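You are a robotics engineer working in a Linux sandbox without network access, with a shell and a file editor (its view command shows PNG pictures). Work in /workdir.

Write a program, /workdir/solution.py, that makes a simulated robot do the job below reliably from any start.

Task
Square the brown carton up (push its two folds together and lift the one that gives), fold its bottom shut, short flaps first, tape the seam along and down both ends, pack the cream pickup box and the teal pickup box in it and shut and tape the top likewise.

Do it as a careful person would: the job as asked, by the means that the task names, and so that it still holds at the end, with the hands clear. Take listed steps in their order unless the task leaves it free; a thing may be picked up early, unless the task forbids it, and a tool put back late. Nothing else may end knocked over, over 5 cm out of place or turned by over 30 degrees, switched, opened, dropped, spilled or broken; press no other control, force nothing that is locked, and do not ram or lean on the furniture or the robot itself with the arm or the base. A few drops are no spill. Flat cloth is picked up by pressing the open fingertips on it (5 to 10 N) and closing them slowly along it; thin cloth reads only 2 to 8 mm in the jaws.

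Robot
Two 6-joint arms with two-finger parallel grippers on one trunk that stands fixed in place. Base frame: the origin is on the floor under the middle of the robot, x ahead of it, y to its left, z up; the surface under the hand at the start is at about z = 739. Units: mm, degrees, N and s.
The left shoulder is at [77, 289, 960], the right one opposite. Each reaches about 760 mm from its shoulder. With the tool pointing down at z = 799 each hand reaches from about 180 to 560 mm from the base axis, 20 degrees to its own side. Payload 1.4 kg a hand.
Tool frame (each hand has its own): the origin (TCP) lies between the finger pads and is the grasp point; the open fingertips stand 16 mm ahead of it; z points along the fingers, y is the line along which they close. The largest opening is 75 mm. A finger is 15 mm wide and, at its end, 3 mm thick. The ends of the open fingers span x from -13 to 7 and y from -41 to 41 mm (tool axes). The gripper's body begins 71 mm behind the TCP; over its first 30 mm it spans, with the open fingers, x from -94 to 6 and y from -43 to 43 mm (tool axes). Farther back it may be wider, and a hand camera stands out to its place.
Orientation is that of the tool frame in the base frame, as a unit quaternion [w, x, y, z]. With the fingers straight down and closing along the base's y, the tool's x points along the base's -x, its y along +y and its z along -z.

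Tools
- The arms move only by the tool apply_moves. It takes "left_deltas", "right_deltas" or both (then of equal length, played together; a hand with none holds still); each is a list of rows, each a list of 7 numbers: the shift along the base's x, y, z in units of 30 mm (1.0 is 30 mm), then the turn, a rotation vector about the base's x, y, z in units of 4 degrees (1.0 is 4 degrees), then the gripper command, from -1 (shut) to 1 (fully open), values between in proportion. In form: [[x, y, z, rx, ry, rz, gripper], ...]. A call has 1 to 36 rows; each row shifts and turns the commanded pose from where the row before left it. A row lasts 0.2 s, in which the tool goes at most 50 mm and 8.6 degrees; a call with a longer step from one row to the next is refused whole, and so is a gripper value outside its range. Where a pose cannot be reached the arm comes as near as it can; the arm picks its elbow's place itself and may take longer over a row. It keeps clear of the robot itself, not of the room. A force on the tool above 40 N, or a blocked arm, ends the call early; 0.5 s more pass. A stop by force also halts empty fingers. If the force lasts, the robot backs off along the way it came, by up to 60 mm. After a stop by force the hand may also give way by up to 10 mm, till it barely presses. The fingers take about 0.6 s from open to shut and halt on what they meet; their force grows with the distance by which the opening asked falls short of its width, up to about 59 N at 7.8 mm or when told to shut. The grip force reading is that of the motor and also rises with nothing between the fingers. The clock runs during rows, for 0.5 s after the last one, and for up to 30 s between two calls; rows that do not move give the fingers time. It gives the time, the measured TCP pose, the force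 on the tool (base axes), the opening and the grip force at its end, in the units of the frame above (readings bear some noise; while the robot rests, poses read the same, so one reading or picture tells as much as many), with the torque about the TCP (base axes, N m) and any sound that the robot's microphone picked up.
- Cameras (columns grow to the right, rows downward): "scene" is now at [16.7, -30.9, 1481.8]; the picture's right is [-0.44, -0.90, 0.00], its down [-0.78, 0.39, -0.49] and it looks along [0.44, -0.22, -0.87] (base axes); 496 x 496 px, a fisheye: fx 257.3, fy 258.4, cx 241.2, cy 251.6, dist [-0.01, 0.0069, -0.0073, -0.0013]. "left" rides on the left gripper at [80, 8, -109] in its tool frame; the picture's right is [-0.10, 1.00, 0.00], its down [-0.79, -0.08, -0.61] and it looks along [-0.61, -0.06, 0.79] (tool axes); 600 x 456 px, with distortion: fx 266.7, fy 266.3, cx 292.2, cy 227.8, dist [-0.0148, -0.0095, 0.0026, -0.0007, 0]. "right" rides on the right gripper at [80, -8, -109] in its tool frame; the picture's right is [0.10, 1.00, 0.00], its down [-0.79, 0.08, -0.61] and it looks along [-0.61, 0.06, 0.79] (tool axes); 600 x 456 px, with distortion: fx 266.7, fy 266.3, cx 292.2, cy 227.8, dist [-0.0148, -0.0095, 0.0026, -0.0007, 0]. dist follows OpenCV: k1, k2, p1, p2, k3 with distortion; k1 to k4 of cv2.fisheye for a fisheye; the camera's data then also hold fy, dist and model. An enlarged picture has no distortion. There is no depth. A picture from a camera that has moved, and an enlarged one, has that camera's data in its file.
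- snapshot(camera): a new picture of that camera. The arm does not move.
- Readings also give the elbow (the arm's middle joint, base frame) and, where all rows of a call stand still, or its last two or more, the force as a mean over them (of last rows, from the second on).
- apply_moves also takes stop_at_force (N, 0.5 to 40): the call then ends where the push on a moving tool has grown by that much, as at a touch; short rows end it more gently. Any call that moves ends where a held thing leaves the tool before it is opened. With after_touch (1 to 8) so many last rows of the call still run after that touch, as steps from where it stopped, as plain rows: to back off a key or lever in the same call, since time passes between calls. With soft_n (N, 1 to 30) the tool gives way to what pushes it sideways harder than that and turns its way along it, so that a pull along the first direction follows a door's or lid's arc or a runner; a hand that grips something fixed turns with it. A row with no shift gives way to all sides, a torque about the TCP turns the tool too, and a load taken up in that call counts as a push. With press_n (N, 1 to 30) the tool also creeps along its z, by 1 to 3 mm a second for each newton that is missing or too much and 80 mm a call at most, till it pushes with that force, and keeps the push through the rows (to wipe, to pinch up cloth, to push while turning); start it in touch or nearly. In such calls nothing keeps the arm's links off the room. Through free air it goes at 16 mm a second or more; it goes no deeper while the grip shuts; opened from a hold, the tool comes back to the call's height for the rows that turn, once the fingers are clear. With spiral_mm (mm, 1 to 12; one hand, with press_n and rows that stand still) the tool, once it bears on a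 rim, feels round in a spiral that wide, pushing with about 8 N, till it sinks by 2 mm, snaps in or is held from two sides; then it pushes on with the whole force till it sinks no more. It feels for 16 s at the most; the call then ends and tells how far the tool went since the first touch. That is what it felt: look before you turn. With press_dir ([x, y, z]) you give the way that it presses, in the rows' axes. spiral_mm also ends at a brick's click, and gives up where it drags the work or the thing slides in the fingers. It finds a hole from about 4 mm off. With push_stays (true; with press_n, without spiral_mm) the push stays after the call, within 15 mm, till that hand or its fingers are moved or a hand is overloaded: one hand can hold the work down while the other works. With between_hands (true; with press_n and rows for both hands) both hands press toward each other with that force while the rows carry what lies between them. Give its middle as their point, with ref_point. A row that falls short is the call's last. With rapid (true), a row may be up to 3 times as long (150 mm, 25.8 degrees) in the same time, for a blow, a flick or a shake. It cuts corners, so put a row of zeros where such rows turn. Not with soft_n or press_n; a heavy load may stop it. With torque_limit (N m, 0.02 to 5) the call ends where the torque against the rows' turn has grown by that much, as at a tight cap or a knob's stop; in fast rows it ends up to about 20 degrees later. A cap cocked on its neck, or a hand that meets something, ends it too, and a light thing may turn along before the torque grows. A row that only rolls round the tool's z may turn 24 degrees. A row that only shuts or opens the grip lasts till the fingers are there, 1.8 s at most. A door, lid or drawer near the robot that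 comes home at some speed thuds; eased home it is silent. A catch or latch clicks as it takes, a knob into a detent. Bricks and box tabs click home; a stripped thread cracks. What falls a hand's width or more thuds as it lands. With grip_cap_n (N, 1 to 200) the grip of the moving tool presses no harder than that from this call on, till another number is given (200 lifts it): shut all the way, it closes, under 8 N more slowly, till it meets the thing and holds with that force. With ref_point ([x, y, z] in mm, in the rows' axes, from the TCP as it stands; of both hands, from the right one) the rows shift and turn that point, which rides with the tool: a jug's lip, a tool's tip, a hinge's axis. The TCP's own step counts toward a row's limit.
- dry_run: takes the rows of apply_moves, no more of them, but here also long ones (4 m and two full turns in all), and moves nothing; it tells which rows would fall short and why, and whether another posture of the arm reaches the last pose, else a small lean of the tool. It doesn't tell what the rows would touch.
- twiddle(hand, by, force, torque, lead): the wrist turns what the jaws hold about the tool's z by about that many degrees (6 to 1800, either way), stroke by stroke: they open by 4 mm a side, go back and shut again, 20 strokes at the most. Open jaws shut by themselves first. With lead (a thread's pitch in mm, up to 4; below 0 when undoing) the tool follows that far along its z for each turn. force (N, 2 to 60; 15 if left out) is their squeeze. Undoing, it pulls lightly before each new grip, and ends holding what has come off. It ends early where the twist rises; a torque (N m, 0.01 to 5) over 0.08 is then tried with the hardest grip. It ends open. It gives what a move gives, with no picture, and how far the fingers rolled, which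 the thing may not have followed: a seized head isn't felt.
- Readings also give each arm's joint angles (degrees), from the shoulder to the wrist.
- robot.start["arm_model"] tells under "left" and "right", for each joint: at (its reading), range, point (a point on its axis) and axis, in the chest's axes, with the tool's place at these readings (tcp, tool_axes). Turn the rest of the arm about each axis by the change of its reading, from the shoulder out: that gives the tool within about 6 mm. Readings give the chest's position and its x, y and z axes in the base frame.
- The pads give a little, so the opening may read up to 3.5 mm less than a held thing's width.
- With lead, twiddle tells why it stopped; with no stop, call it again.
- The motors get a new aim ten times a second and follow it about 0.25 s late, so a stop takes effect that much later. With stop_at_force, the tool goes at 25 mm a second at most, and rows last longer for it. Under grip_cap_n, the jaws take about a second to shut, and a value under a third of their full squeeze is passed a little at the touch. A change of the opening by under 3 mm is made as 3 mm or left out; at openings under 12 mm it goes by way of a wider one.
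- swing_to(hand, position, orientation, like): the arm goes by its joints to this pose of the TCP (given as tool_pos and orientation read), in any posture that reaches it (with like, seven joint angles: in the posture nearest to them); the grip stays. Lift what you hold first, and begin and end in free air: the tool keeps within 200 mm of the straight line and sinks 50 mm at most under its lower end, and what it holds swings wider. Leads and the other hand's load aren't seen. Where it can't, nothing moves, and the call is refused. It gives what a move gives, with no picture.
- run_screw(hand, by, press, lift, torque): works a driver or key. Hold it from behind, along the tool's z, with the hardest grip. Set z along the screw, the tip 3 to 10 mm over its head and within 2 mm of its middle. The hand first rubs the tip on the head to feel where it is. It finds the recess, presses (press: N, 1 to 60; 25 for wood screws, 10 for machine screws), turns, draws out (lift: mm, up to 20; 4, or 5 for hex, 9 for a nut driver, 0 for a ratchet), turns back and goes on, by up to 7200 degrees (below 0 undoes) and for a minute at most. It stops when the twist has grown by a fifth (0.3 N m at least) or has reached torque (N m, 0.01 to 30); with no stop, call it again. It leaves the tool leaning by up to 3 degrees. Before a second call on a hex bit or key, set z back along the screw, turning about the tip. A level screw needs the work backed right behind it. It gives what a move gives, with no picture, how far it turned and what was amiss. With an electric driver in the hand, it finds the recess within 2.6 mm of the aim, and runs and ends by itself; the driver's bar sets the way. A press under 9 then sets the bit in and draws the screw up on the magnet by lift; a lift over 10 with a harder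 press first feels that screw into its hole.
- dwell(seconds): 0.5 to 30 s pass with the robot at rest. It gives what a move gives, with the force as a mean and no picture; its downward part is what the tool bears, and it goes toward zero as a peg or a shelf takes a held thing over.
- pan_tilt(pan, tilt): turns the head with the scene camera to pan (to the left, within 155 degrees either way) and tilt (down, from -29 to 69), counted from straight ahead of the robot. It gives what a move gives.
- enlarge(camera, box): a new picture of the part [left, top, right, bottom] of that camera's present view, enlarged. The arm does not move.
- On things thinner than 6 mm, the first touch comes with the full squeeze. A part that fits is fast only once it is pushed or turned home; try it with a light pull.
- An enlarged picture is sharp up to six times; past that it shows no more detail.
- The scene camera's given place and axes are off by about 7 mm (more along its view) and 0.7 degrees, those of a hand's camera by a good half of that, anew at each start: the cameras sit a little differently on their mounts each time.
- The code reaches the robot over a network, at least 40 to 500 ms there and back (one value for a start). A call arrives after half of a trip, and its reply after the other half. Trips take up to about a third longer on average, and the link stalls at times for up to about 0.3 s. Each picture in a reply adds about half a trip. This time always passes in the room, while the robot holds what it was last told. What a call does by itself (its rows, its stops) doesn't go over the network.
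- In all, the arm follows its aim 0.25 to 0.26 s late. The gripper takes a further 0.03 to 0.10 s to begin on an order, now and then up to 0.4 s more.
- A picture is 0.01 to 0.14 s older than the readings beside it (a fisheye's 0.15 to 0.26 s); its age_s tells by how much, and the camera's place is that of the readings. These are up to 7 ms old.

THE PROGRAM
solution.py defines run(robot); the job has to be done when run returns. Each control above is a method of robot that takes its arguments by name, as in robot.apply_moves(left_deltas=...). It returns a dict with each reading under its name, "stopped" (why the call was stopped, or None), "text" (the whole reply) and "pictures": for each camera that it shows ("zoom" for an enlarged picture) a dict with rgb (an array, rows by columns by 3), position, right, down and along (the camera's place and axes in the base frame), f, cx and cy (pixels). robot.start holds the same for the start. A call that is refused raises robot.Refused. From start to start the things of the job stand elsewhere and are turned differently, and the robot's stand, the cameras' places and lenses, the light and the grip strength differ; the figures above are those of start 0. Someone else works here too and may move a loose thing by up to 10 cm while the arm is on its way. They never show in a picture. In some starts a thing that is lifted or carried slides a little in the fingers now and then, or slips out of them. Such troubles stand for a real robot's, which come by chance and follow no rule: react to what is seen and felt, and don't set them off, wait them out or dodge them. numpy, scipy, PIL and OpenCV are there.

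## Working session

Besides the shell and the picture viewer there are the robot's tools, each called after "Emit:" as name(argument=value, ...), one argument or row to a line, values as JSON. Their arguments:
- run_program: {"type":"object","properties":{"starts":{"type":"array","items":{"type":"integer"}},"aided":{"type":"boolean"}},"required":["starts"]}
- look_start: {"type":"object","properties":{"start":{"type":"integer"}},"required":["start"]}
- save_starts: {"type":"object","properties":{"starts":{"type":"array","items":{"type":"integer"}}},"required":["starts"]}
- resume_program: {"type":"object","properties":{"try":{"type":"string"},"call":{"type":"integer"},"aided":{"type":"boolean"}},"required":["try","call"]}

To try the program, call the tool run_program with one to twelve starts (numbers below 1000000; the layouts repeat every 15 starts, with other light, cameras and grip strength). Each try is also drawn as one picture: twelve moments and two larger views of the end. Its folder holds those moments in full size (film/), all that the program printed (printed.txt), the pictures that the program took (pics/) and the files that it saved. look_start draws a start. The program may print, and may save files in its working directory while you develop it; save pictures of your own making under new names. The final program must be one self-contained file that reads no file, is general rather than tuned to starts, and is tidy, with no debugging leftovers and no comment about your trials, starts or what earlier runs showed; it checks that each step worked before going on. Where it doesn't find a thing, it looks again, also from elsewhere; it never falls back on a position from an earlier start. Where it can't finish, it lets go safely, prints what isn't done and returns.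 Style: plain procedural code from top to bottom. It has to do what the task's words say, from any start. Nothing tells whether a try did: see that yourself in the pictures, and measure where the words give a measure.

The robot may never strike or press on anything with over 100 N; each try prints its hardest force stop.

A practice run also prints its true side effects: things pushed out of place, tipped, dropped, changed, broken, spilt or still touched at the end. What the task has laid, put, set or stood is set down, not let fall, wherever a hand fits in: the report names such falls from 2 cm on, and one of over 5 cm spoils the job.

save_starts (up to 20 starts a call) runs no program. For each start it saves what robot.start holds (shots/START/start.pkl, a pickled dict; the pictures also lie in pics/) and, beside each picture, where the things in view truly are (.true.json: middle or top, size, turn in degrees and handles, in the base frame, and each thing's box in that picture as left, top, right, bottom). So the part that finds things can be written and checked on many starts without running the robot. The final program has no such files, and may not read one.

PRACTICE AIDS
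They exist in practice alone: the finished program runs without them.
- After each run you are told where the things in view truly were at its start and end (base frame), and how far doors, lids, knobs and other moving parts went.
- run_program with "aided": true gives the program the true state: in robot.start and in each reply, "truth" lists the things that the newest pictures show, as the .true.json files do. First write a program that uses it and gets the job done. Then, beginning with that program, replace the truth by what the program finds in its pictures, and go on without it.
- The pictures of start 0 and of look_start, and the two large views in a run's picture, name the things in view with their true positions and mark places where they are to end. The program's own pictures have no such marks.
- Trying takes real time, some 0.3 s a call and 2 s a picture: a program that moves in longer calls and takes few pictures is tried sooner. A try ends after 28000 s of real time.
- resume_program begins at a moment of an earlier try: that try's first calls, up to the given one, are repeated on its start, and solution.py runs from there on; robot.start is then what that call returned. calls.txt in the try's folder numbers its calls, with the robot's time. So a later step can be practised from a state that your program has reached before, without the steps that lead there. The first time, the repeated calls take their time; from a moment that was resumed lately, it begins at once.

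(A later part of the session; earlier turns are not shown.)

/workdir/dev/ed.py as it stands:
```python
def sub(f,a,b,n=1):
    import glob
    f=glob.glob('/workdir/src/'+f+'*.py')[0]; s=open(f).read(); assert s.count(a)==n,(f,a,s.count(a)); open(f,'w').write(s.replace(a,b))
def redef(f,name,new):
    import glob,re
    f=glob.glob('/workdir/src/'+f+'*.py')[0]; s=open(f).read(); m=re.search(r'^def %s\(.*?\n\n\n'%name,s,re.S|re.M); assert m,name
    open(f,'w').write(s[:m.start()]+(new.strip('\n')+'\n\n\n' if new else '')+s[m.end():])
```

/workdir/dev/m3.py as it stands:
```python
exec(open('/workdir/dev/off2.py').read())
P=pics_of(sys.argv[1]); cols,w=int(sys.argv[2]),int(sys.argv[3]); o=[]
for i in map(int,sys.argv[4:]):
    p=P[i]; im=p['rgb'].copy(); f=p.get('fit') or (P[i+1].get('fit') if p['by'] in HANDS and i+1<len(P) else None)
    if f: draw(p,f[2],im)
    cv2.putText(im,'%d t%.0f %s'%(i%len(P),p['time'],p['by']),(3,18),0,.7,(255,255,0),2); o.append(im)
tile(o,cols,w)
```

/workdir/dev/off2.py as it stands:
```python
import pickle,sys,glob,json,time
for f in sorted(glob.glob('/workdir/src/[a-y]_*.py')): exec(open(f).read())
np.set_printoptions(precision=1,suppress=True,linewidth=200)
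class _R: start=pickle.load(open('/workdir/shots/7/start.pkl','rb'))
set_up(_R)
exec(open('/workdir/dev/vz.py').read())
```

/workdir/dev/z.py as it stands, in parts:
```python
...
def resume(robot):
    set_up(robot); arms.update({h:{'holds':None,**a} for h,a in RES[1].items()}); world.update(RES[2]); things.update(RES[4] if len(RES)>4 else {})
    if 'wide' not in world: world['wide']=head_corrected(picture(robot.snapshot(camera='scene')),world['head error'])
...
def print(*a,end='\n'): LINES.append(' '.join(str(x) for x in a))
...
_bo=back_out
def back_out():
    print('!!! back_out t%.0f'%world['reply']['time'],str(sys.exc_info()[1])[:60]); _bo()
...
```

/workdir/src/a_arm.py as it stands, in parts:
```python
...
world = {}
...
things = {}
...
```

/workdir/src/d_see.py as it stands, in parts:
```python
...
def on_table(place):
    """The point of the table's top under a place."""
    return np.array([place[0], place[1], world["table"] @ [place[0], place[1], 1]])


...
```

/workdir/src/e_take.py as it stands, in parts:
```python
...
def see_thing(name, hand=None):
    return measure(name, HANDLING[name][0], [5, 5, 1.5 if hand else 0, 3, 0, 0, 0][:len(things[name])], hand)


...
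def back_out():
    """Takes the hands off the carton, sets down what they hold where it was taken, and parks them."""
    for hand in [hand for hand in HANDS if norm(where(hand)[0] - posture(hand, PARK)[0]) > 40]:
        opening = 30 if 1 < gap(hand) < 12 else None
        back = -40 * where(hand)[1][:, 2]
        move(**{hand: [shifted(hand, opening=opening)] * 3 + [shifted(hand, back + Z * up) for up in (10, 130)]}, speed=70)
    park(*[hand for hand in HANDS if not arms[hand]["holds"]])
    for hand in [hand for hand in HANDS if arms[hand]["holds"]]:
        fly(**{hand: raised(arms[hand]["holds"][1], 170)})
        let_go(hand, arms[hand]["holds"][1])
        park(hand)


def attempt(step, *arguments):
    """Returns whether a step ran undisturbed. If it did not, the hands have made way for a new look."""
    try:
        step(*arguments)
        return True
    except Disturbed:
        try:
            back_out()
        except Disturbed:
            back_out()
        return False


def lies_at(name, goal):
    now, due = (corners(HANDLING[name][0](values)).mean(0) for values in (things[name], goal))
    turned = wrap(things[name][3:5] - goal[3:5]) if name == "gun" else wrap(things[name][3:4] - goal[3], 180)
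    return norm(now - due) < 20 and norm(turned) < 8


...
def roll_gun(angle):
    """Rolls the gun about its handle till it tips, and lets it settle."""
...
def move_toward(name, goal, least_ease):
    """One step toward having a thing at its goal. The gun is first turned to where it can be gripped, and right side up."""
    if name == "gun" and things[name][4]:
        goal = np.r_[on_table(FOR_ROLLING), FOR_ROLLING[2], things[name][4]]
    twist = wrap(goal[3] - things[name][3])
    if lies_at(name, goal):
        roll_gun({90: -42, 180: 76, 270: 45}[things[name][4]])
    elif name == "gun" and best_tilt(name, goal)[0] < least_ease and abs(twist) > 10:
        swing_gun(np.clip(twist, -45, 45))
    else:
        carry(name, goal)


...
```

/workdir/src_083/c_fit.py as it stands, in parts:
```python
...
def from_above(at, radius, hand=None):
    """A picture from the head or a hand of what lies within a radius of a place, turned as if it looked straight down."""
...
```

```bash
cd /workdir; cat src/d_see.py; cat src/c_fit.py
```

```text
# ---------------------------------------------------------------- the things

TABLE = 739                                        # roughly; it is measured in the survey
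LENGTH, WIDTH, BOARD, FLAP = 200, 140, 3.5, 71     # the carton, measured inside
LONG_HINGE, SHORT_HINGE, LEG = 45.5, 41.5, 116.5   # from the middle of the walls to the hinges and to the long flaps' edges
BOXES, BOX_WEIGHT, PACKING_TILT = ("cream box", "teal box"), 1.2, 12
PLAIN = {"carton": 0.32, "gun": 0.42, "cream box": 0.5, "teal box": 0.5}    # the share of its edges that shows in plain view


def carton_blocks(middle, axes, corner, flaps):
    """The carton's walls and flaps. The flaps' angles run short, short, long, long, first at the upper end."""
    blocks, sides = [], (heading(corner), X)
    for i, (kind, sign) in enumerate(itertools.product((0, 1), (1, -1))):
        along, hinge, span = sides[kind], (SHORT_HINGE, LONG_HINGE)[kind], (WIDTH, LENGTH)[kind]
        out = np.cross(along, Z) * sign * (1, -1)[kind]
        wall = sides[1 - kind] * sign * (LENGTH, WIDTH)[kind] / 2 + out * BOARD / 2
        blocks.append([wall, along * span / 2, Z * hinge, out * BOARD / 2])
        for up, angle in ((Z, flaps[i]), (-Z, flaps[4 + i])):
            way, face = up * cos(angle) - out * sin(angle), out * cos(angle) + up * sin(angle)
            blocks.append([wall + up * hinge + way * FLAP / 2, along * (span / 2 - 3), way * FLAP / 2, face * BOARD / 2])
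    return placed(np.array(blocks), middle, axes)


def lying_carton(values):
    """x, y, z: the table under the middle of the lower wall; yaw; the walls' angle."""
    axes = turn(values[3] * Z) @ turn(90 * X)
    middle = values[:3] + axes @ (Y * BOARD + heading(values[4]) * WIDTH / 2)
    return carton_blocks(middle, axes, values[4], open_flaps())


def open_flaps():
    """The flaps' angles before the end that is next has been folded."""
    return np.repeat([0, 90 * world["taped ends"]], 4)


def standing_carton(values):
    """x, y, z: the middle of the walls; yaw; the walls' angle; the eight flaps' angles."""
    return carton_blocks(values[:3], turn(values[3] * Z), values[4], values[5:])


def pickup_box(values):
    """x, y, z: under its middle; yaw; length, width, height."""
    return block(values[:3] + Z * values[6] / 2, turn(values[3] * Z), values[4:])[None]


def leaflet(values):
    """x, y, z: the middle of its front's lower edge; yaw; how far it leans back."""
    axes = turn(values[3] * Z) @ turn(values[4] * Y)
    return block(values[:3] + axes[:, 2] * 152, axes, (1, 423, 304))[None]


def ring(middle, radius, count):
    return [block(middle + radius * heading(a), turn(a * Z), (0.4, 6.3 * radius / count, 0.4)) for a in np.arange(count) * 360 / count]


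# The gun's frame lies in the middle of its handle: x toward the roller, y toward the roll, z up as it lies on its side.
ROLLER, HUB, GUN_HEIGHT, GUN_WEIGHT, GUN_MASS_AT = np.array([233, -33, 0]), np.array([127, 27, 0]), 29, 5.1, np.array([100, 15, -3])
GUN = np.array([block([1.5, 0, 0], np.eye(3), (129, 22, 30)), *ring(HUB + 25 * Z, 37, 12), *ring(HUB + 25 * Z, 53.5, 16),
                *ring(ROLLER + 24 * Z, 11, 8)])
GUN_FROM_BELOW = GUN * [1, 1, -GUN_HEIGHT / 25]
GUN_HULL = corners(np.r_[GUN, GUN_FROM_BELOW])


def placed(blocks, middle, axes):
    return blocks @ axes.T + np.outer([1, 0, 0, 0], middle)


def gun_frame(values):
    slope = np.interp(values[4], range(0, 360, 90), [0, 6.5, 0, 21], period=360)
    axes = turn(values[3] * Z) @ turn(-slope * Y) @ turn(values[4] * X)
    return values[:3] - Z * (GUN_HULL @ axes[2]).min(), axes


def lying_gun(values):
    """x, y, z: the table under the middle of its handle; yaw; how far it is rolled about its handle."""
    place, axes = gun_frame(values)
    return placed(GUN if (world["wide"]["place"] - place) @ axes[:, 2] > 0 else GUN_FROM_BELOW, place, axes)


def swung(values, angle):
    """The gun's values after a turn about its roll."""
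    to_hub = gun_frame(values)[1] @ HUB
    return np.r_[values[:3] + to_hub - turn(angle * Z) @ to_hub, wrap(values[3] + angle), values[4]]


def arm_blocks():
    """Rough blocks round the arms, for telling what they hide."""
    blocks = []
    for hand in HANDS:
        p, axes = where(hand)
        parts = [block([-44, 0, -86], np.eye(3), (100, 90, 36)), block([-44, 0, -150], np.eye(3), (64, 64, 100))]
        parts += [block([x, side * (gap(hand) + y) / 2, z], np.eye(3), (length, y, 42))
                  for side in (-1, 1) for x, y, z, length in ((-14, 12, -5, 42), (-35, 26, -47, 76))]
        blocks += list(placed(np.array(parts), p, axes))
        joints = forward(hand, inverse(hand, p, axes)[0])[2]
        blocks += [block((a + b) / 2, frame(b - a, unit([1, 2, 3])), (70, 70, norm(b - a) + 50)) for a, b in zip(joints[1:3], joints[2:4])]
    return blocks


# ---------------------------------------------------------------- finding them

def on_table(place):
    """The point of the table's top under a place."""
    return np.array([place[0], place[1], world["table"] @ [place[0], place[1], 1]])


def colours(pic, points):
    return np.log(sample(pic["rgb"], project(pic, points)) + 15.0)


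def right_way_round(values, pic):
    """The flat carton as given or turned end for end, whichever has its slits where the picture is dark."""
    def lightness(option):
        along, across = heading(option[3]), heading(option[3] + 90)
        slits = [sheet(option[:3] + along * 30 + across * side * 52 + Z * 10, along, across * side, 21, 55) for side in (-1, 1)]
        return sum(profile.min() - np.median(profile) for profile in (colours(pic, slit).mean((0, 2)) for slit in slits))

    return min(values, np.r_[values[:3] + WIDTH * heading(values[3]), wrap(values[3] + 180), values[4:]], key=lightness)


def by_its_handle(values, pic):
    """The gun turned about its roll so that its handle lies where the picture is reddest."""
    def redness(option):
        (place, axes), across = gun_frame(option), heading(option[3] + 90)
        return colours(pic, sheet(place - axes[:, 0] * 56 - across * 10 + Z * 5, axes[:, 0] * 2, across * 2, 56, 11)).mean((0, 1)) @ [1, -1, 0]

    return max((swung(values, angle) for angle in range(360)), key=redness)


def box_colour(values, pic):
    along, across = heading(values[3]), heading(values[3] + 90)
    top = np.median(colours(pic, sheet(values[:3] - along * 42 - across * 20 + Z * values[6], along, across, 84, 40)), (0, 1))
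    round_it = np.median(colours(pic, values[:3] + np.array([[85 * heading(a) for a in range(0, 360, 5)]])), (0, 1))
    red, _, blue = top - round_it
    return "teal box" if blue - red > 0.55 and red < 0 else "cream box" if blue > 0.12 and red > -0.05 else None


def find_boxes(pic, level):
    for _ in range(8):
        box = search(pickup_box, np.array([440, -170, level, 0, 96, 52, 34.5]), 260, range(-90, 90, 6), [pic], 5)
        box, share = refine(pickup_box, box, [4, 4, 0, 3, 2, 1, 1], [pic], (5, 2, 0))
        if share > 0.35 and box_colour(box, pic):
            things.setdefault(box_colour(box, pic), box)
        if all(name in things for name in BOXES):
            return
        pic = without(pic, pickup_box(box))
    raise Failed("the two pickup boxes were not found")


def left_edge(pic, gun):
    """A point on the table's edge to the left of the gun, where a wall may stand, and the way out across it."""
    lines, first = [], np.array([430, max(480, corners(lying_gun(gun))[:, 1].max()), gun[2]])
    for slant in range(-14, 15):
        along, out = heading(slant), heading(slant + 90)
        shades = colours(pic, sheet(first - along * 150, out * 2, along * 5, 125, 60))
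        steps = np.percentile(norm(shades[:, 4:] - shades[:, :-4]), 40, axis=0)
        lines += [(min(step, 0.4) + step / 50 - i / 1000, first + out * (2 * i + 4), out) for i, step in enumerate(steps) if step > 0.2]
    return max(lines, key=lambda line: line[0], default=(0, Y * 730, Y))[1:]


def survey(views):
    """Finds the leaflet, the flat carton, the tape gun and the two boxes, and from them the table's top."""
    things.clear()
    stand = search(leaflet, np.array([620, 50, TABLE, 0, 30]), 220, range(-24, 25, 4), [from_above([850, 50, TABLE], 520)], 8)
    stand = things["leaflet"] = refine(leaflet, stand, [10, 10, 10, 3, 2], views[:2] + views[12:18])[0]
    pic = without(from_above([420, 60, TABLE], 400), leaflet(stand))
    flat = search(lying_carton, np.array([400, 100, TABLE, 0, 2]), 240, range(-180, 180, 4), [pic], 8)
    flat = right_way_round(refine(lying_carton, flat, [6, 6, 6, 3, 0], [pic])[0], pic)
    flat = things["carton"] = refine(lying_carton, flat, [6, 5, 8, 2, 0], views)[0]
    pic = without(from_above([420, 400, flat[2]], 360), leaflet(stand), lying_carton(flat))
    gun = search(lying_gun, np.array([380, 430, flat[2], 0, 0]), 240, range(-180, 180, 4), [pic], 8)
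    things["gun"], share = refine(lying_gun, by_its_handle(gun, pic), [6, 6, 0, 3, 0], [pic])
    if share < 0.35:
        raise Failed("the tape gun was not found")
    world["wall"] = left_edge(pic, things["gun"])
    find_boxes(without(from_above([440, -170, flat[2]], 340), leaflet(stand), lying_carton(flat)), flat[2])
    for name, model, sizes in [("gun", lying_gun, [0])] + [(name, pickup_box, [1, 1, 0.5]) for name in BOXES]:
        closer, share = refine(model, things[name], [3, 3, 4, 1, *sizes], views, (5, 2, 0))
        if share > 0.3:
            things[name] = closer
    feet = np.array([values[:3] for values in things.values() if abs(values[2] - flat[2]) < 9])
    world["table"] = np.linalg.lstsq(np.r_[feet * [1, 1, 0] + Z, [120 * X, 120 * Y]], np.r_[feet[:, 2], 0, 0], rcond=None)[0]
    for values in things.values():
        values[:3] = on_table(values)
    world["gun's place"] = things["gun"]
    world["middle"] = np.clip(stand[0] + stand[1] * np.tan(np.radians(stand[3])) - 190, 350, 410)


def sight(model, values, spread, hand=None, known=()):
    """Fits a model to a new picture, both where it is expected and wherever near by it may have been moved to."""
    points = corners(model(values))
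    middle = points.mean(0)
    pic = from_above(middle, norm(points - middle).max() + 90, hand)
    stayed, share = refine(model, values, spread, [pic])
    moved = search(model, stayed, 130, values[3] + np.arange(-45, 46, 5), [without(pic, *known)])
    if norm(moved[:2] - stayed[:2]) > 6 or abs(moved[3] - stayed[3]) > 4:
        moved, better = refine(model, np.r_[moved[:4], values[4:]], spread, [pic])
        if better > 1.15 * share:
            return moved, better, pic
    return stayed, share, pic


def seek(name, model, values, spread, hand=None):
    """Sights a thing where it is expected. If it has fallen or is not plainly there, searches the table for it, any side up."""
    known = [pickup_box(things[box]) for box in BOXES if box != name and name in BOXES]
    near = sight(model, values, spread, hand, known)
    if near[1] > PLAIN[name] and name not in fallen:
        return near
    middle = on_table([400, np.clip(values[1], -150, 300)])
    pic = without(from_above(middle, 440), leaflet(things["leaflet"]), *known)
    fits = [near]
    shapes = [values[4:], values[[4, 6, 5]]] if name in BOXES else range(0, 360, 90) if name == "gun" else [values[4:]]
    for shape in shapes:
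        guess = search(model, np.r_[middle[:2], values[2:4], shape], 330, values[3] + np.arange(-90, 90, 6), [pic], 7)
        if name == "gun":
            guess = by_its_handle(guess, pic)
        if hand or norm((guess - near[0])[:7]) > 12:
            fits.append(sight(model, guess, spread, None, known))
    return max(fits, key=lambda fit: fit[1])


def measure(name, model, spread, hand=None):
    """Brings a thing's values up to date. If it is not seen, or might be the other box, the free hands make way and the head looks again."""
    for tries in range(4):
        values, share, pic = seek(name, model, things[name], spread, hand)
        in_doubt = name in BOXES and (name in fallen or norm((values - things[name])[:2]) > 15)
        if share > 0.8 * PLAIN[name] and (tries or not in_doubt):
            seen = BOXES[box_colour(values, pic) == BOXES[1]] if in_doubt else name
            things[seen] = values
            fallen.discard(seen)
            if seen == name:
                return values
        park(*[h for h in HANDS if not arms[h]["goal"][3].any() and not arms[h]["holds"]])
        hand = None
    raise Failed("the %s was lost from sight" % name)


def recognise(options):
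    """Measures the carton as that one of several (model, values) which a new picture bears out best. Returns its index."""
    park(*HANDS)
    pic = from_above(on_table(things["carton"]) + Z * 70, 330)
    fits = []
    for model, values in options:
        found = search(model, values, 160, values[3] + np.arange(-36, 37, 6), [pic])
        fits.append(refine(model, found, ([6, 6, 0, 3, 6] + [6] * 8)[:len(values)], [pic]))
    best = int(np.argmax([share for _, share in fits]))
    things["carton"] = fits[best][0]
    measure("carton", options[best][0], ([3, 3, 0, 1, 2] + [4] * 8)[:len(things["carton"])])
    return best


def check_carton(model):
    """Looks whether the hands still stand as they should to the carton that they are about to touch."""
    before, hands = things["carton"], where("right")[0]
    now = measure("carton", model, ([3, 3, 0, 1, 1] + [1] * 8)[:len(before)])
    if norm(now[:4] - before[:4]) + norm(where("right")[0] - hands) > 8:
        raise Disturbed("the carton has moved")


# ---------------------------------------------------------------- fitting models to the edges in pictures
# A model maps a vector of values to blocks. A block is its middle and its three half sides.

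def block(middle, axes, size):
    return np.vstack([middle, axes.T * np.array(size)[:, None] / 2])


def edge_pieces(blocks):
    """Cuts the blocks' edges into pieces. Returns the block of each, and its middle and direction in that block's terms."""
    owners, terms = [], []
    for i, sides in enumerate(norm(blocks[:, 1:])):
        for k in np.nonzero(sides > 4)[0]:
            count = 1 + int(sides[k] / 12)
            for along, u, v in itertools.product((np.arange(count) * 2 + 1) / count - 1, (-1, 1), (-1, 1)):
                owners.append(i)
                terms.append([[1, *np.roll([along, u, v], k)], [0, *np.eye(3)[k] / sides[k]]])
    return np.array(owners), np.array(terms)


def hidden(points, eye, blocks):
    scaled = blocks[:, 1:] / (norm(blocks[:, 1:]) * (norm(blocks[:, 1:]) - 0.15))[..., None]
    start = np.einsum("pbi,bki->pbk", points[:, None] - blocks[:, 0], scaled)
    way = np.einsum("pi,bki->pbk", eye - points, scaled) + 1e-9
    enter, leave = ((-np.sign(way) - start) / way).max(2), ((np.sign(way) - start) / way).min(2)
    return ((leave > enter) & (leave > 0) & (enter < 0.9)).any(1)


def edge_maps(pic, slack):
    """For 16 directions, how surely a straight edge passes within `slack` pixels of each pixel."""
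    maps = pic.setdefault("edges", {})
    if 0 not in maps:
        mix = np.array([[0.33, 0.33, 0.33], [1.5, -1.5, 0], [0, 1.2, -1.2]], np.float32)
        colour = cv2.GaussianBlur(np.log(pic["rgb"].astype(np.float32) + 15) @ mix.T, (0, 0), 0.8)
        dx, dy = (cv2.Sobel(colour, -1, i, 1 - i, scale=1 / 8) for i in (1, 0))
        y, x = np.mgrid[-8:9, -8:9]
        maps[0] = np.zeros((16, *colour.shape[:2]), np.uint8)
        for k, a in enumerate(np.arange(16) * 11.25):
            c, s = float(cos(a)), float(sin(a))
            line = np.maximum(0, 1 - abs(y * c - x * s)) * (np.hypot(x, y) < 8.5)
            strength = norm(cv2.filter2D(dy * c - dx * s, -1, line / line.sum()))
            clutter = cv2.blur(norm(dx * c + dy * s), (5, 5))
            maps[0][k, 2:-2, 2:-2] = 255 * (strength / (cv2.dilate(strength, np.ones((3, 3))) + 0.004 + 0.5 * clutter))[2:-2, 2:-2] ** 3
    if slack not in maps:
        maps[slack] = np.array([cv2.blur(cv2.dilate(m, np.ones((slack | 1,) * 2)), (slack | 1,) * 2) for m in maps[0]])
    return maps[slack]


def ratings(model, values, changes, pics, slack):
    """The evidence for the model after each of many small changes of its values; edges may lie `slack` mm off."""
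    blocks, free = model(values), np.nonzero(changes.any(0))[0]
    owners, terms = edge_pieces(blocks)
    points, ways = (terms @ blocks[owners]).transpose(1, 0, 2)
    nudged = np.array([points + ways] + [(terms[:, :1] @ model(values + np.eye(len(values))[k])[owners])[:, 0] for k in free])
    total, count = np.zeros(len(changes)), 0
    for pic in pics:
        at, size = project(pic, points), np.array(pic["rgb"].shape[1::-1])
        shown = ~hidden(points, pic["place"], np.array([*blocks, *pic["arms"]])) & ((at > 0) & (at < size)).all(1)
        if not shown.any():
            continue
        shifts = project(pic, nudged[:, shown]) - at[shown]
        direction = np.round(np.arctan2(shifts[0, :, 1], shifts[0, :, 0]) * 16 / np.pi).astype(int) % 16
        pixels = np.clip(at[shown] + 0.5 + np.tensordot(changes[:, free], shifts[1:], 1), 0, size - 1).astype(int)
        maps = edge_maps(pic, int(slack * pic["focal"][0] / norm(blocks[0, 0] - pic["place"])) // 2 * 2)
        total += maps[direction, pixels[..., 1], pixels[..., 0]].sum(1) / 255
        count += shown.sum()
    return total, max(count, 1)


def refine(model, values, spread, pics, slacks=(10, 5, 2, 0)):
    """The values near the given ones that fit best, and the share of the model's edges that the pictures bear out."""
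    values, spread, dice = np.array(values, float), np.array(spread, float), np.random.default_rng(0)
    drift, width = np.zeros(len(values)), np.eye(len(values))
    for slack in np.repeat(slacks, 4):
        trials = dice.multivariate_normal(np.zeros(len(values)), width, 1000) * np.resize([1, 1, 0.5, 2.5], (1000, 1))
        evidence, count = ratings(model, values + drift * spread, trials * spread, pics, slack)
        best = trials[np.argsort(0.15 * norm((drift + trials)[:, spread > 0]) ** 2 - evidence)[:30]]
        drift, width = drift + best.mean(0), 0.3 * width + 0.7 * best.T @ best / len(best)
    return values + drift * spread, evidence.max() / count


def search(model, values, reach, yaws, pics, step=6):
    """The best place within reach and the best of the yaws, for a model whose values begin with x, y, z and yaw."""
    changes = np.zeros((len(np.arange(-reach, reach, step)) ** 2, len(values)))
    changes[:, :2] = list(itertools.product(np.arange(-reach, reach, step), repeat=2))
    found = []
    for yaw in yaws:
        turned = np.r_[values[:3], yaw, values[4:]]
        evidence, count = ratings(model, turned, changes, pics, 1.6 * step)
        found.append((evidence.max() / count, turned + changes[evidence.argmax()]))
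    return max(found, key=lambda pair: pair[0])[1]


def corners(blocks):
    return np.vstack(np.array([(1, *signs) for signs in itertools.product((-1, 1), repeat=3)]) @ blocks)


def outline(pic, points, border):
    """The part of a picture that points span, with a border in mm."""
    mask = cv2.fillConvexPoly(np.ones(pic["rgb"].shape[:2], np.uint8), cv2.convexHull(project(pic, points).astype(np.int32)), 0)
    return cv2.distanceTransform(mask, cv2.DIST_L2, 5) <= border * pic["focal"][0] / ((points[0] - pic["place"]) @ pic["axes"][:, 2])


def without(pic, *known):
    """The picture without the edges of the arms and of known things."""
    parts = [corners(blocks) for blocks in (*known, *np.array(pic["arms"])[:, None])]
    masks = [outline(pic, points, 3) for points in parts if ((points - pic["place"]) @ pic["axes"][:, 2]).min() > 20]
    return {**pic, "edges": {0: edge_maps(pic, 0) * ~np.any(masks, 0)}}


def from_above(at, radius, hand=None):
    """A picture from the head or a hand of what lies within a radius of a place, turned as if it looked straight down."""
    pic = hand_corrected(look_from(hand), arms[hand]) if hand else look(at, 1.1 * radius)
    corner, step = np.asarray(at, float) + [radius, radius, 0], radius / 280
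    pixels = np.clip(project(pic, sheet(corner, -Y * step, -X * step, 560, 560)), 0, np.array(pic["rgb"].shape[1::-1]) - 1)
    ahead, left, up = (corner - pic["place"]) / step
    return {"rgb": sample(pic["rgb"], pixels), "place": pic["place"], "axes": np.column_stack([-Y, -X, -Z]),
            "focal": np.array([-up, -up]), "middle": np.array([left, ahead]), "model": None, "arms": pic["arms"]}
```

```bash
cd /workdir; cat dev/f19.py; cat dev/mk2.sh; cat dev/fall.py; ls dev | tr '\n' ' '; cat src/h_tape.py src/j_run.py
```

```text
def gunt(tag):
    from_above(on_table([400,300]),440); from_above(things['gun'][:3]+[80,0,40],250); v=world['seen'].get('red tape gun'); print(tag,len(PICS)-1,things['gun'].round(),[v[k] for k in ('yaw','tilt','handles')] if v else None)
    return v
def main(robot):
    resume(robot); goal=np.r_[on_table([367,536]),-33,0]
    attempt(roll_gun,-74); see_thing('gun'); v=gunt('A')
    things['gun']=np.r_[things['gun'][:4],270] if things['gun'][4]==270 else np.r_[on_table(np.array(v['handles'][0])-[7,0,0]),v['yaw'],270]
    attempt(roll_gun,-45); see_thing('gun'); v=gunt('B')
    if things['gun'][4]==180:
        shift_thing('gun',goal); gunt('C')
#!/bin/bash
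cd /workdir/dev; cat ../src/[a-y]_*.py z.py _res.py "$@" > ../solution.py; python3 -m py_compile ../solution.py
def main(robot): _run(robot); truth('',things['carton'][:3],150)
F.pkl L.sh R7.pkl _e.py _res.py ba0.py ba1.py ba2.py ba3.py ba4.py ba5.py ba6.py ba7.py cam.py cl.sh crop.py dbg.py dg.py dry.py e.py e1.py e2.py e3.py e4.py e5.py e6.py e7.py e8.py e9.py ed.py f1.py f10.py f11.py f12.py f13.py f14.py f15.py f16.py f17.py f18.py f19.py f2.py f3.py f4.py f5.py f6.py f7.py f8.py f9.py fake.py fake2.py fall.py fl.py g0.py gen.py gt.py gun.py hm.py ika.py kin.py last.sh lf.py lg.py lg2.py lg3.py lib0.py lint.py ln.sh longflaps.py m2.py m3.py mk.sh mk2.sh mont.py ob.py off.py off2.py ov.py q1.py q10.py q11.py q2.py q3.py q4.py q5.py q6.py q7.py q8.py q9.py res.py res2.py scan.py scan2.py scan3.py shortflaps.py sq.py standup.py sv.py sw.py sw2.py t1.py t10.py t2.py t3.py t4.py t4b.py t5.py t6.py t7.py t8.py t9.py tp.py tp2.py vz.py z.py # ---------------------------------------------------------------- taping

# Stretches of the gun's roller. A step is: along the seam, above it, the handle's lean, the push along the seam, the push downward.
UP_THE_NEAR_END = [(-134, -56, 0), (-115, -56, 0, 2), (-115, -56, 0, 7.5)], [(-115, -40, 0, 8)], [(-115, -22, 0, 8)]
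OVER_THE_EDGE = [(-115, -15, 0, 2.5), (-116, -5, 0, 1), (-110, 24, 0), (-76, 22, 0)], [(-76, 12, 0, 0, 3)]
ONTO_THE_SEAM = [(-74, 12, 0, 0, 9)], [(-55, 11, 5, 0, 9)]
ALONG_THE_SEAM = [(0, 11, 20, 0, 9)], [(60, 10, 34, 0, 8)], [(62, 14, 35)]
OFF_THE_SEAM = [(62, 10, 35, 0, 8), (80, 10, 39, 0, 8)], [(95, 10, 42, 0, 7), (104, 12, 45), (128, 10, 48)]
DOWN_THE_FAR_END = [(126, -30, 50), (114, -32, 50, -2), (114, -32, 50, -6.5)], [(114, -64, 50, -6.5)]
CUTTING_OFF = [(114, -68, 46, -3), (120, -70, 33, -3), (140, -66, 33), (155, 50, 30)]


def seam_middle(values):
    return values[:3] + Z * (LONG_HINGE + BOARD)


def on_seam(values, along_by, past, up, push=0):
    """The right fingers with their slanted backs across the seam and their tips past it."""
    along, across = carton_axes(values)
    spot = seam_middle(values) + along * along_by + across * past + Z * up
    return aim(spot, frame(leaning(heading(116 + min(0, past) / 8), 39)[:, 2], Z), 0, -Z * push, HEEL)


def hold_shut():
    """Presses both long flaps flat with the right hand, and leaves it there."""
    values = things["carton"]
    fly(right=on_seam(values, 10, -30, 80))
    check_carton(standing_carton)
    move(right=on_seam(values, 10, 42, 70))
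    move(right=[on_seam(values, 10, *step) for step in ((42, 45, 2), (34, 30, 6), (26, 15, 9), (22, 2, 12), (22, 0, 17))], speed=30)
    if see_flaps([93, 93, 88, 85], ())[2:].min() < 72:
        raise Disturbed("the long flaps did not go down")


def in_hand(values):
    """The gun's place and axes in the tool frame, for its shift and its turn between the fingers."""
    p, axes = gun_grasp(np.array([0, 0, -GUN_HEIGHT, 0, 0]))[:2]
    held = turn(values[3] * Y) @ axes.T
    return values[:3] - held @ p, held


def roller_in_hand():
    place, axes = in_hand(things["held gun"])
    return place + axes @ ROLLER


def held_gun(values):
    return placed(placed(GUN, *in_hand(values)), *where("left"))


def rolling(values, along_by, up, lean, forth=0, down=0, aside=0):
    """The gun's roller at a place counted from the seam's middle. At the near end the handle leans away from the right arm."""
    along, across = carton_axes(values)
    sway = np.interp(along_by, [-110, -85], [7, 0])
    axes = turn(lean * across - sway * along) @ np.column_stack([-Z, -along, across]) @ in_hand(things["held gun"])[1].T
    return aim(seam_middle(values) + along * along_by + Z * up + across * aside, axes, 0, along * forth - Z * down, roller_in_hand())


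def see_gun(spread=(6, 2, 0, 4)):
    """Measures how the gun sits in the fingers; once it is lifted, it can slide along its handle and turn."""
    if gap("left") < 12:
        after_stop("(left hand) found that the gun has left the tool", False)
    pics = [hand_corrected(look_from("left"), arms["left"])]
    starts = [things["held gun"] + [creep, 0, 0, 0] for creep in (0, 15, 30)]
    things["held gun"], _ = max((refine(held_gun, start, spread, pics) for start in starts), key=lambda fit: fit[1])
    arms["left"]["load"] = gun_load(*in_hand(things["held gun"]))


def take_gun():
    take("gun")
    things["held gun"] = np.zeros(4)
    see_gun((4, 2, 4, 0))
    move(left=shifted("left", Z * 170), speed=80)
    fly(left=rolling(things["carton"], 20, 10, 15, aside=200))


def put_gun_down():
    goal = things["gun"]
    fly(left=raised(gun_grasp(goal), 170))
    see_gun()
    place, axes = in_hand(things["held gun"])
    let_go("left", aim(goal[:3] + Z * GUN_HEIGHT, turn(goal[3] * Z) @ axes.T, at=place))


def run_roller(stretches, steer):
    """Takes the roller along stretches, shifted by `steer`, which grows by how far the pressed roller strays.

    Returns how often tape was heard to come off the roll.
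    """
    rips = 0
    for steps in stretches:
        path = [rolling(things["carton"], *step) for step in steps]
        move(left=[(p + steer, *rest) for p, *rest in path], speed=40)
        p, axes, _, push = path[-1]
        miss = p + axes @ roller_in_hand() - where("left", roller_in_hand())
        if norm(miss) > 28:
            raise Disturbed("the roller has run off its way")
        if norm(push[:3]) > 5:
            steer += 0.7 * np.clip(miss - unit(push[:3]) * (miss @ unit(push[:3])), -12, 12) * [1, 1, 0]
        rips += str(world["reply"].get("heard")).count("rip")
    return rips


def roll_on_wall(stretches, steer):
    """Rolls over an end wall, and again if no tape was heard to come off."""
    along_by, up, lean, _ = stretches[-1][-1]
    if not run_roller(stretches, steer):
        run_roller([[(1.12 * along_by, up, lean)], *stretches], steer - heading(things["carton"][3]) * along_by / 8)


def lay_tape():
    """Rolls one strip up the near end, along the seam and down the far end, while the right hand steadies the carton."""
    values, along, steer = things["carton"], heading(things["carton"][3]), np.zeros(3)
    move(left=[rolling(values, -40, 45, 12, aside=130), rolling(values, -105, 35, 5, aside=45), rolling(values, -132, 20, 0, aside=20)])
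    see_gun()
    roll_on_wall(UP_THE_NEAR_END, steer)
    values[:3] += along * max(0, (where("left", roller_in_hand()) - values[:3]) @ along + 113)
    run_roller(OVER_THE_EDGE + ONTO_THE_SEAM, steer)
    move(right=[on_seam(values, 10, 22, 15), on_seam(values, 0, -120, 30)], speed=80)
    run_roller(ALONG_THE_SEAM, steer)
    see_gun()
    move(right=[on_seam(values, -45, 22, 30), on_seam(values, -45, 22, 0), on_seam(values, -45, 22, 0, 17)], speed=80)
    run_roller(OFF_THE_SEAM, steer)
    roll_on_wall(DOWN_THE_FAR_END, steer - along * (steer @ along))
    move(left=[rolling(values, *step) for step in CUTTING_OFF], speed=40)
    move(right=[on_seam(values, -45, 22, 0), on_seam(values, -45, 22, 60)], speed=80)


def tape_tint(pic, spots):
    """How much more orange than the card both halves of the strip are, at spots of its middle line."""
    across, pic = carton_axes(things["carton"])[1], {**pic, "rgb": cv2.blur(np.float32(pic["rgb"]), (3, 3))}
    shades = colours(pic, np.array(spots)[:, None] + np.outer(np.r_[-54:-36:2, -17:-8, 9:18, 38:56:2], across)) @ [1, 0, -1]
    right_card, right, left, left_card = np.median(shades.reshape(-1, 4, 9), 2).T
    return np.minimum(right - right_card, left - left_card)


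def seam_taped():
    """Looks at the seam and the near end from the head, and at the far end from the left hand."""
    see_flaps([93, 93, 90, 90], ())
    values = things["carton"]
    middle, along = seam_middle(values), heading(values[3])
    near, far = ([middle + side * along * (LENGTH / 2 + BOARD) - Z * down for down in (18, 36, 46)] for side in (-1, 1))
    if tape_tint(look(middle, 150), near + [middle + along * by for by in range(-90, 91, 15)]).min() < 0.05:
        return False
    fly(left=aim(middle + along * 160, leaning(-Y, 54), 0))
    found = tape_tint(hand_corrected(look_from("left"), arms["left"]), far).min() > 0.05
    park("left")
    return found


def tape_seam():
    hold_shut()
    take_gun()
    lay_tape()
    park("right")
    put_gun_down()


def shut_and_tape():
    """Folds the long flaps down over the short ones and tapes them."""
    fold_long_flaps()
    for _ in range(6):
        make_room(["gun"])
        turn_carton(*FOR_TAPING)
        attempt(tape_seam)
        went_down = things["carton"][7:9].min() >= 72
        if went_down and seam_taped():
            things["carton"][7:9] = 90
            world["taped ends"] += 1
            return
        see_flaps(things["carton"][5:9], (7, 8))
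        if not went_down:
            fold_long_flaps()
    raise Failed("the seam could not be taped")


# ---------------------------------------------------------------- the job

def find_things():
    """Calibrates and surveys, and does both once more if something is missed."""
    try:
        survey(calibrate())
    except Failed:
        survey(calibrate())


def erect():
    slide_carton()
    stand_up()


def close_end():
    fold_short_flaps()
    shut_and_tape()


def pack_boxes():
    turn_over()
    world["boxes astray"] = False
    pack("cream box", -1, 18, 29)
    pack("teal box", 1, 14, 24)
    if world["boxes astray"]:
        attempt(settle_boxes)
        see_flaps(things["carton"][5:9], (6,))


def put_gun_back():
    see_thing("gun")
    shift_thing("gun", world["gun's place"])


def run(robot):
    set_up(robot)
    steps = [("finding the things", find_things), ("squaring the carton", erect), ("shutting and taping its bottom", close_end),
             ("packing the boxes", pack_boxes), ("shutting and taping its top", close_end), ("putting the tape gun back", put_gun_back)]
    for i, (_, step) in enumerate(steps):
        try:
            step()
        except (Failed, robot.Refused) as trouble:
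            print("Stopped, because %s. Not done: %s." % (trouble, "; ".join(what for what, _ in steps[i:])))
            with contextlib.suppress(Failed, robot.Refused):
                attempt(back_out)
            return
    print("The carton is packed, and its bottom and top are shut and taped.")
```

```bash
cd /workdir/dev; cat > _e.py <<'EOF'
from ed import *
sub('e','''def back_out():''','''def back_out(retreat=40):''')
sub('e','back = -40 * where','back = -retreat * where')
sub('e','''        except Disturbed:
            back_out()
''','''        except Disturbed:
            back_out(0)
''')
sub('e','roll_gun({90: -42, 180: 76, 270: 45}[things[name][4]])','roll_gun(76 if things[name][4] == 180 else 45)')
EOF
python3 _e.py; cat z.py | head -80
cat > f19.py <<'EOF'
def gunt(tag):
    import pickle
    a=from_above(on_table([400,300]),440); v=world['seen'].get('red tape gun'); print(tag,len(PICS)-1,things['gun'].round(),{k:v[k] for k in v if k not in('box','name','size')} if v else None)
    pickle.dump((a,dict(things),world['table']),open('gun%s.pkl'%tag,'wb'))
    return v
def main(robot):
    resume(robot); goal=np.r_[on_table([367,536]),-33,0]
    attempt(roll_gun,84); see_thing('gun'); v=gunt('A')
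    for i,tag in enumerate('BCDEFGH'):
        if lies_at('gun',goal): break
        attempt(move_toward,'gun',goal,-3); see_thing('gun'); gunt(tag)
EOF
./mk2.sh f19.py; cat _res.py | head -c 300
```

```text
import pickle,copy,sys,traceback
_run=run
np.set_printoptions(precision=1,suppress=True,linewidth=200)
LOG=[]; TR={}; PICS=[]
def _log():
    LOG.append((world['reply']['time'],copy.deepcopy(arms),copy.deepcopy({k:({**v,'rgb':np.zeros((496,1,1),np.uint8)} if k=='wide' else v) for k,v in world.items() if k not in('robot','reply','cloud')}),{k:v for k,v in world['reply'].items() if k not in('pictures','truth')},copy.deepcopy(things)))
_send=send
def send(rows,**k):
    ok=_send(rows,**k); _log(); return ok
class _Robot:
    def __init__(s,r): s.r=r
    def __getattr__(s,n): return getattr(s.r,n)
    def apply_moves(s,**k):
        r=s.r.apply_moves(**k)
        for l in r['text'].split('\n'):
            if 'short' in l or 'heard' in l or 'stopped' in l: print('  !! t%.0f'%r['time'],l[:170].replace('out of reach, approached as far as the arm can',''))
        return r
_move=move
def move(left=None,right=None,**k):
    for h,p in zip(HANDS,(left,right)):
        if p:
            a=arms[h]['goal']; w=(99,)
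            for i,b in enumerate(p if isinstance(p,list) else [p]):
                for s in (.5,1):
                    q,m=inverse(h,a[0]+s*(b[0]-a[0]),turn(s*turn_of(b[1]@a[1].T))@a[1])
                    if m<w[0]: w=(round(float(m)),h,i,q.round())
                a=b
            if w[0]<2: print('!!! reach',w,[(f.name,f.lineno) for f in traceback.extract_stack()[-3:-1]])
    return _move(left,right,**k)
_picture=picture
def picture(r):
    t=r.get('truth')
    if t is not None:
        world['seen']={x['name'].replace('brown carton ',''):x for x in t}; TR.update(world['seen'])
    return _picture(r)
_look=look
def look(at,radius):
    p=_look(at,radius); PICS.append({**p,'truth':world.get('seen'),'time':world['reply']['time'],'hands':{h:(*where(h),gap(h)) for h in HANDS},'by':traceback.extract_stack()[-2].name}); return p
def truth(tag,at,radius=200):
    look(at,radius); N=world.get('seen',{})
    s=' '.join('%s=%.0f'%(''.join(w[0] for w in k.split()),v['now']) for k,v in sorted(N.items()) if 'now' in v and abs(v['now'])>2.5 and k not in('back wall','right wall'))
    c=N.get('brown carton'); print('  T',tag,s,('C %s yaw %s tilt %s'%(np.array(c['centre'],int),c.get('yaw'),c.get('tilt')) if c else ''))
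def show(*hs,at=TIP): print('t%.0f'%world['reply']['time'],*[x for h in hs or HANDS for x in (h[0],where(h,at).round(),pushing(h,at).round())],end='')
_measure=measure
def measure(*a):
    v=_measure(*a); _log(); return v
def resume(robot):
    set_up(robot); arms.update({h:{'holds':None,**a} for h,a in RES[1].items()}); world.update(RES[2]); things.update(RES[4] if len(RES)>4 else {})
    if 'wide' not in world: world['wide']=head_corrected(picture(robot.snapshot(camera='scene')),world['head error'])
def run(robot):
    try: main(robot)
    finally: pickle.dump(LOG,open('log2.pkl','wb')); pickle.dump(PICS,open('pics.pkl','wb'))
_sight=sight
def sight(model,*a):
    v,s,p=_sight(model,*a); FITS.append((len(PICS)-1,model.__name__,v)); N=world.get('seen') or {}
    tr=' '.join('%s=%.0f'%(''.join(w[0] for w in k.split()),x['now']) for k,x in sorted(N.items()) if 'now' in x and abs(x['now'])>2.5 and k not in('back wall','right wall')) if 'carton' in model.__name__ else ''
    PICS[-1]['fit']=(model.__name__,v.copy(),model(v)); LINES.append('t%.0f #%d %s %s %.2f %s'%(world['reply']['time'],len(PICS)-1,model.__name__[:9],' '.join('%.0f'%x for x in v),s,tr)); return v,s,p
FITS=[]; LINES=[]
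_look_from=look_from
def look_from(hand):
    p=_look_from(hand)
    if 'table' in world: PICS.append({**hand_corrected(p,arms[hand]),'time':world['reply']['time'],'by':hand})
    return p
import builtins
def print(*a,end='\n'): LINES.append(' '.join(str(x) for x in a))
def run(robot):
    try: main(_Robot(robot)); builtins.print([l for l in LINES if l.startswith(('Stopped','The carton'))])
    except Exception as e: LINES.append(traceback.format_exc()[-700:] if not isinstance(e,Failed) else 'FAILED %s'%e); builtins.print(LINES[-1][-200:])
    finally:
        for p in PICS: p.pop('edges',0)
        pickle.dump(LOG,open('log2.pkl','wb')); pickle.dump(PICS,open('pics.pkl','wb')); open('lines.txt','w').write('\n'.join(LINES)+'\n')
_survey=survey
def survey(V):
    pickle.dump((V,arms,{k:world[k] for k in('wide','head error','chest')},TR,None),open('cal.pkl','wb')); _survey(V); look(np.array([400,100,740.]),720); print(*[v[:4].astype(int) for k,v in things.items()],world['table']*[1000,1000,1],world['middle'].round(),world['wall'])
def _trace(n):
    f=globals()[n]
    def g(*a,**k):
        print('> t%.0f %s %s'%(world['reply']['time'],n,a[0] if a and isinstance(a[0],str) else '')); r=f(*a,**k)
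        if n=='see_gun': print('gun',things['held gun'])
        _log(); return r
RES=pickle.loads(b'\x80\x04\x95\x12\x1f\x00\x00\x00\x00\x00\x00(G@\x8b,\xcc\xcc\xcc\xcc\xcd}\x94(\x8c\x04left\x94}\x94(\x8c\x05holds\x94N\x8c\x06offset\x94\x8c\x16numpy._core.multiarray\x94\x8c\x0c_reconstruct\x94\x93\x94\x8c\x05numpy\x94\x8c\x07ndarray\x94\x93\x94K\x00\x85\x94C\x01b\x94\x87\x94R\x9
```

Emit:
resume_program(
  try="086_start14",
  call=487,
  aided=true,
)

```text
start 14: the program ran to its end; ended at 916 s after 28 calls; force stops 0; side effects: none; picture: runs/089_start14/film.png
truly, at the start (base frame, mm): cream pickup box middle [401.0, -122.0, 747.0], turned 26.0 degrees; brown carton inside top [316.0, 193.0, 804.0], turned -104.0 degrees; teal pickup box middle [493.0, -18.0, 747.0], turned 155.0 degrees; brown carton right wall middle [312.0, 19.0, 734.0], turned to 2.0 degrees (shut 90.0, open 0.0); brown carton right top flap middle [387.0, -1.0, 734.0], turned to -0.0 degrees (shut 90.0, open 0.0); brown carton back wall middle [320.0, 48.0, 741.0], turned to 178.0 degrees (shut 90.0, open 0.0); brown carton back top flap middle [399.0, 28.0, 741.0], turned to 0.0 degrees (shut 90.0, open 0.0); brown carton right bottom flap middle [237.0, 38.0, 734.0], turned to -0.0 degrees (shut 90.0, open 0.0); brown carton back bottom flap middle [241.0, 68.0, 741.0], turned to 0.0 degrees (shut 90.0, open 0.0); brown carton left bottom flap middle [287.0, 232.0, 738.0], turned to 0.0 degrees (shut 90.0, open 0.0); brown carton left wall middle [362.0, 213.0, 738.0], turned to 2.0 degrees (shut 90.0, open 0.0); brown carton front bottom flap middle [276.0, 204.0, 732.0], turned to 0.0 degrees (shut 90.0, open 0.0); brown carton left top flap middle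 [437.0, 193.0, 738.0], turned to 0.0 degrees (shut 90.0, open 0.0); brown carton front top flap middle [433.0, 163.0, 732.0], turned to 0.0 degrees (shut 90.0, open 0.0); green jack plug middle [521.0, -378.0, 772.0], turned -92.0 degrees; red tape gun middle [469.0, 512.0, 759.0], turned -22.0 degrees
truly, at the end (base frame, mm): brown carton middle [356.0, 100.0, 847.0], turned -148.0 degrees; cream pickup box middle [338.0, -274.0, 747.0], turned 27.0 degrees; brown carton inside top [395.0, 40.0, 886.0], turned -148.0 degrees; teal pickup box middle [582.0, -250.0, 747.0], turned 156.0 degrees; green jack plug middle [521.0, -378.0, 772.0], turned -92.0 degrees; yellow jack plug middle [519.0, -438.0, 772.0], turned -92.0 degrees; brown carton front bottom flap middle [372.0, 76.0, 914.0], turned to 53.3 degrees (shut 90.0, open 0.0); red tape gun middle [461.0, 498.0, 759.0], turned -33.0 degrees; red jack plug middle [517.0, -498.0, 772.0], turned -92.0 degrees; brown carton left bottom flap middle [452.0, 75.0, 886.0], turned to 93.5 degrees (shut 90.0, open 0.0); brown carton left wall middle [482.0, 94.0, 847.0], turned to 90.5 degrees (shut 90.0, open 0.0); brown carton front top flap middle [357.0, 100.0, 765.0], turned to 0.8 degrees (shut 90.0, open 0.0); brown carton back bottom flap middle [419.0, 3.0, 915.0], turned to 51.0 degrees (shut 90.0, open 0.0); brown carton left top flap middle [482.0, 94.0, 769.0], turned to -0.4 degrees (shut 90.0, open 0.0); brown carton right bottom flap middle [339.0, 5.0, 887.0], turned to 92.8 degrees (shut 90.0, open 0.0); brown carton back wall middle [434.0, -20.0, 847.0], turned to 89.5 degrees (shut 90.0, open 0.0)
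truly, parts that move: brown carton right wall turns from 90 (shut) to 0 (open) degrees: 2 at the start, 2 to 90.5 on the way, 90.5 at the end; brown carton right top flap turns from 90 (shut) to 0 (open) degrees: -0 at the start, -0 to -0 on the way, -0 at the end; brown carton back wall turns from 90 (shut) to 0 (open) degrees: 178 at the start, 89.5 to 178 on the way, 89.5 at the end; brown carton back top flap turns from 90 (shut) to 0 (open) degrees: 0 at the start, 0 to 2 on the way, 2 at the end; brown carton right bottom flap turns from 90 (shut) to 0 (open) degrees: -0 at the start, -0 to 92.8 on the way, 92.8 at the end; brown carton back bottom flap turns from 90 (shut) to 0 (open) degrees: 0 at the start, 0 to 51 on the way, 51 at the end; brown carton left bottom flap turns from 90 (shut) to 0 (open) degrees: 0 at the start, 0 to 93.5 on the way, 93.5 at the end; brown carton left wall turns from 90 (shut) to 0 (open) degrees: 2 at the start, 2 to 90.5 on the way, 90.5 at the end
[]
```

```bash
cd /workdir; cut -c1-220 runs/089_start14/lines.txt; cd dev; python3 m3.py 089_start14 3 400 2 3 4
```

```text
> t870 roll_gun 
t871 #0 lying_gun 329 414 727 -10 0 0.60 
!!! reach (-17, 'left', 4, array([ -11.,   74.,  138., -105.,   75.,   67.])) [('g', 1920), ('roll_gun', 1013)]
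  !! t880 stopped in row 12 (left hand): the held thing left the tool; the commanded pose is now the measured one
!!! back_out t880 an arm stopped in row 12 (left hand): the held thing left th
t886 #1 lying_gun 338 457 727 -14 0 0.61 
t886 #3 lying_gun 307 75 727 22 90 0.54 
t886 #4 lying_gun 338 462 727 8 180 0.52 
t886 #5 lying_gun 214 13 727 93 270 0.32 
A 6 [338. 457. 727. -14.   0.] {'centre': [440.0, 451.0, 759.0], 'yaw': -14.0, 'tilt': 0, 'foot_top_z': [730.0, 788.0], 'handles': [[345.0, 457.0, 759.0]]}
> t886 carry gun
t898 #7 lying_gun 338 457 726 -14 0 0.56 
t911 #8 lying_gun 366 534 728 -32 0 0.57 
t914 #9 lying_gun 365 534 728 -33 0 0.58 
B 10 [365. 534. 728. -33.   0.] {'centre': [461.0, 498.0, 759.0], 'yaw': -33.0, 'tilt': 0, 'foot_top_z': [730.0, 788.0], 'handles': [[373.0, 534.0, 759.0]]}
```

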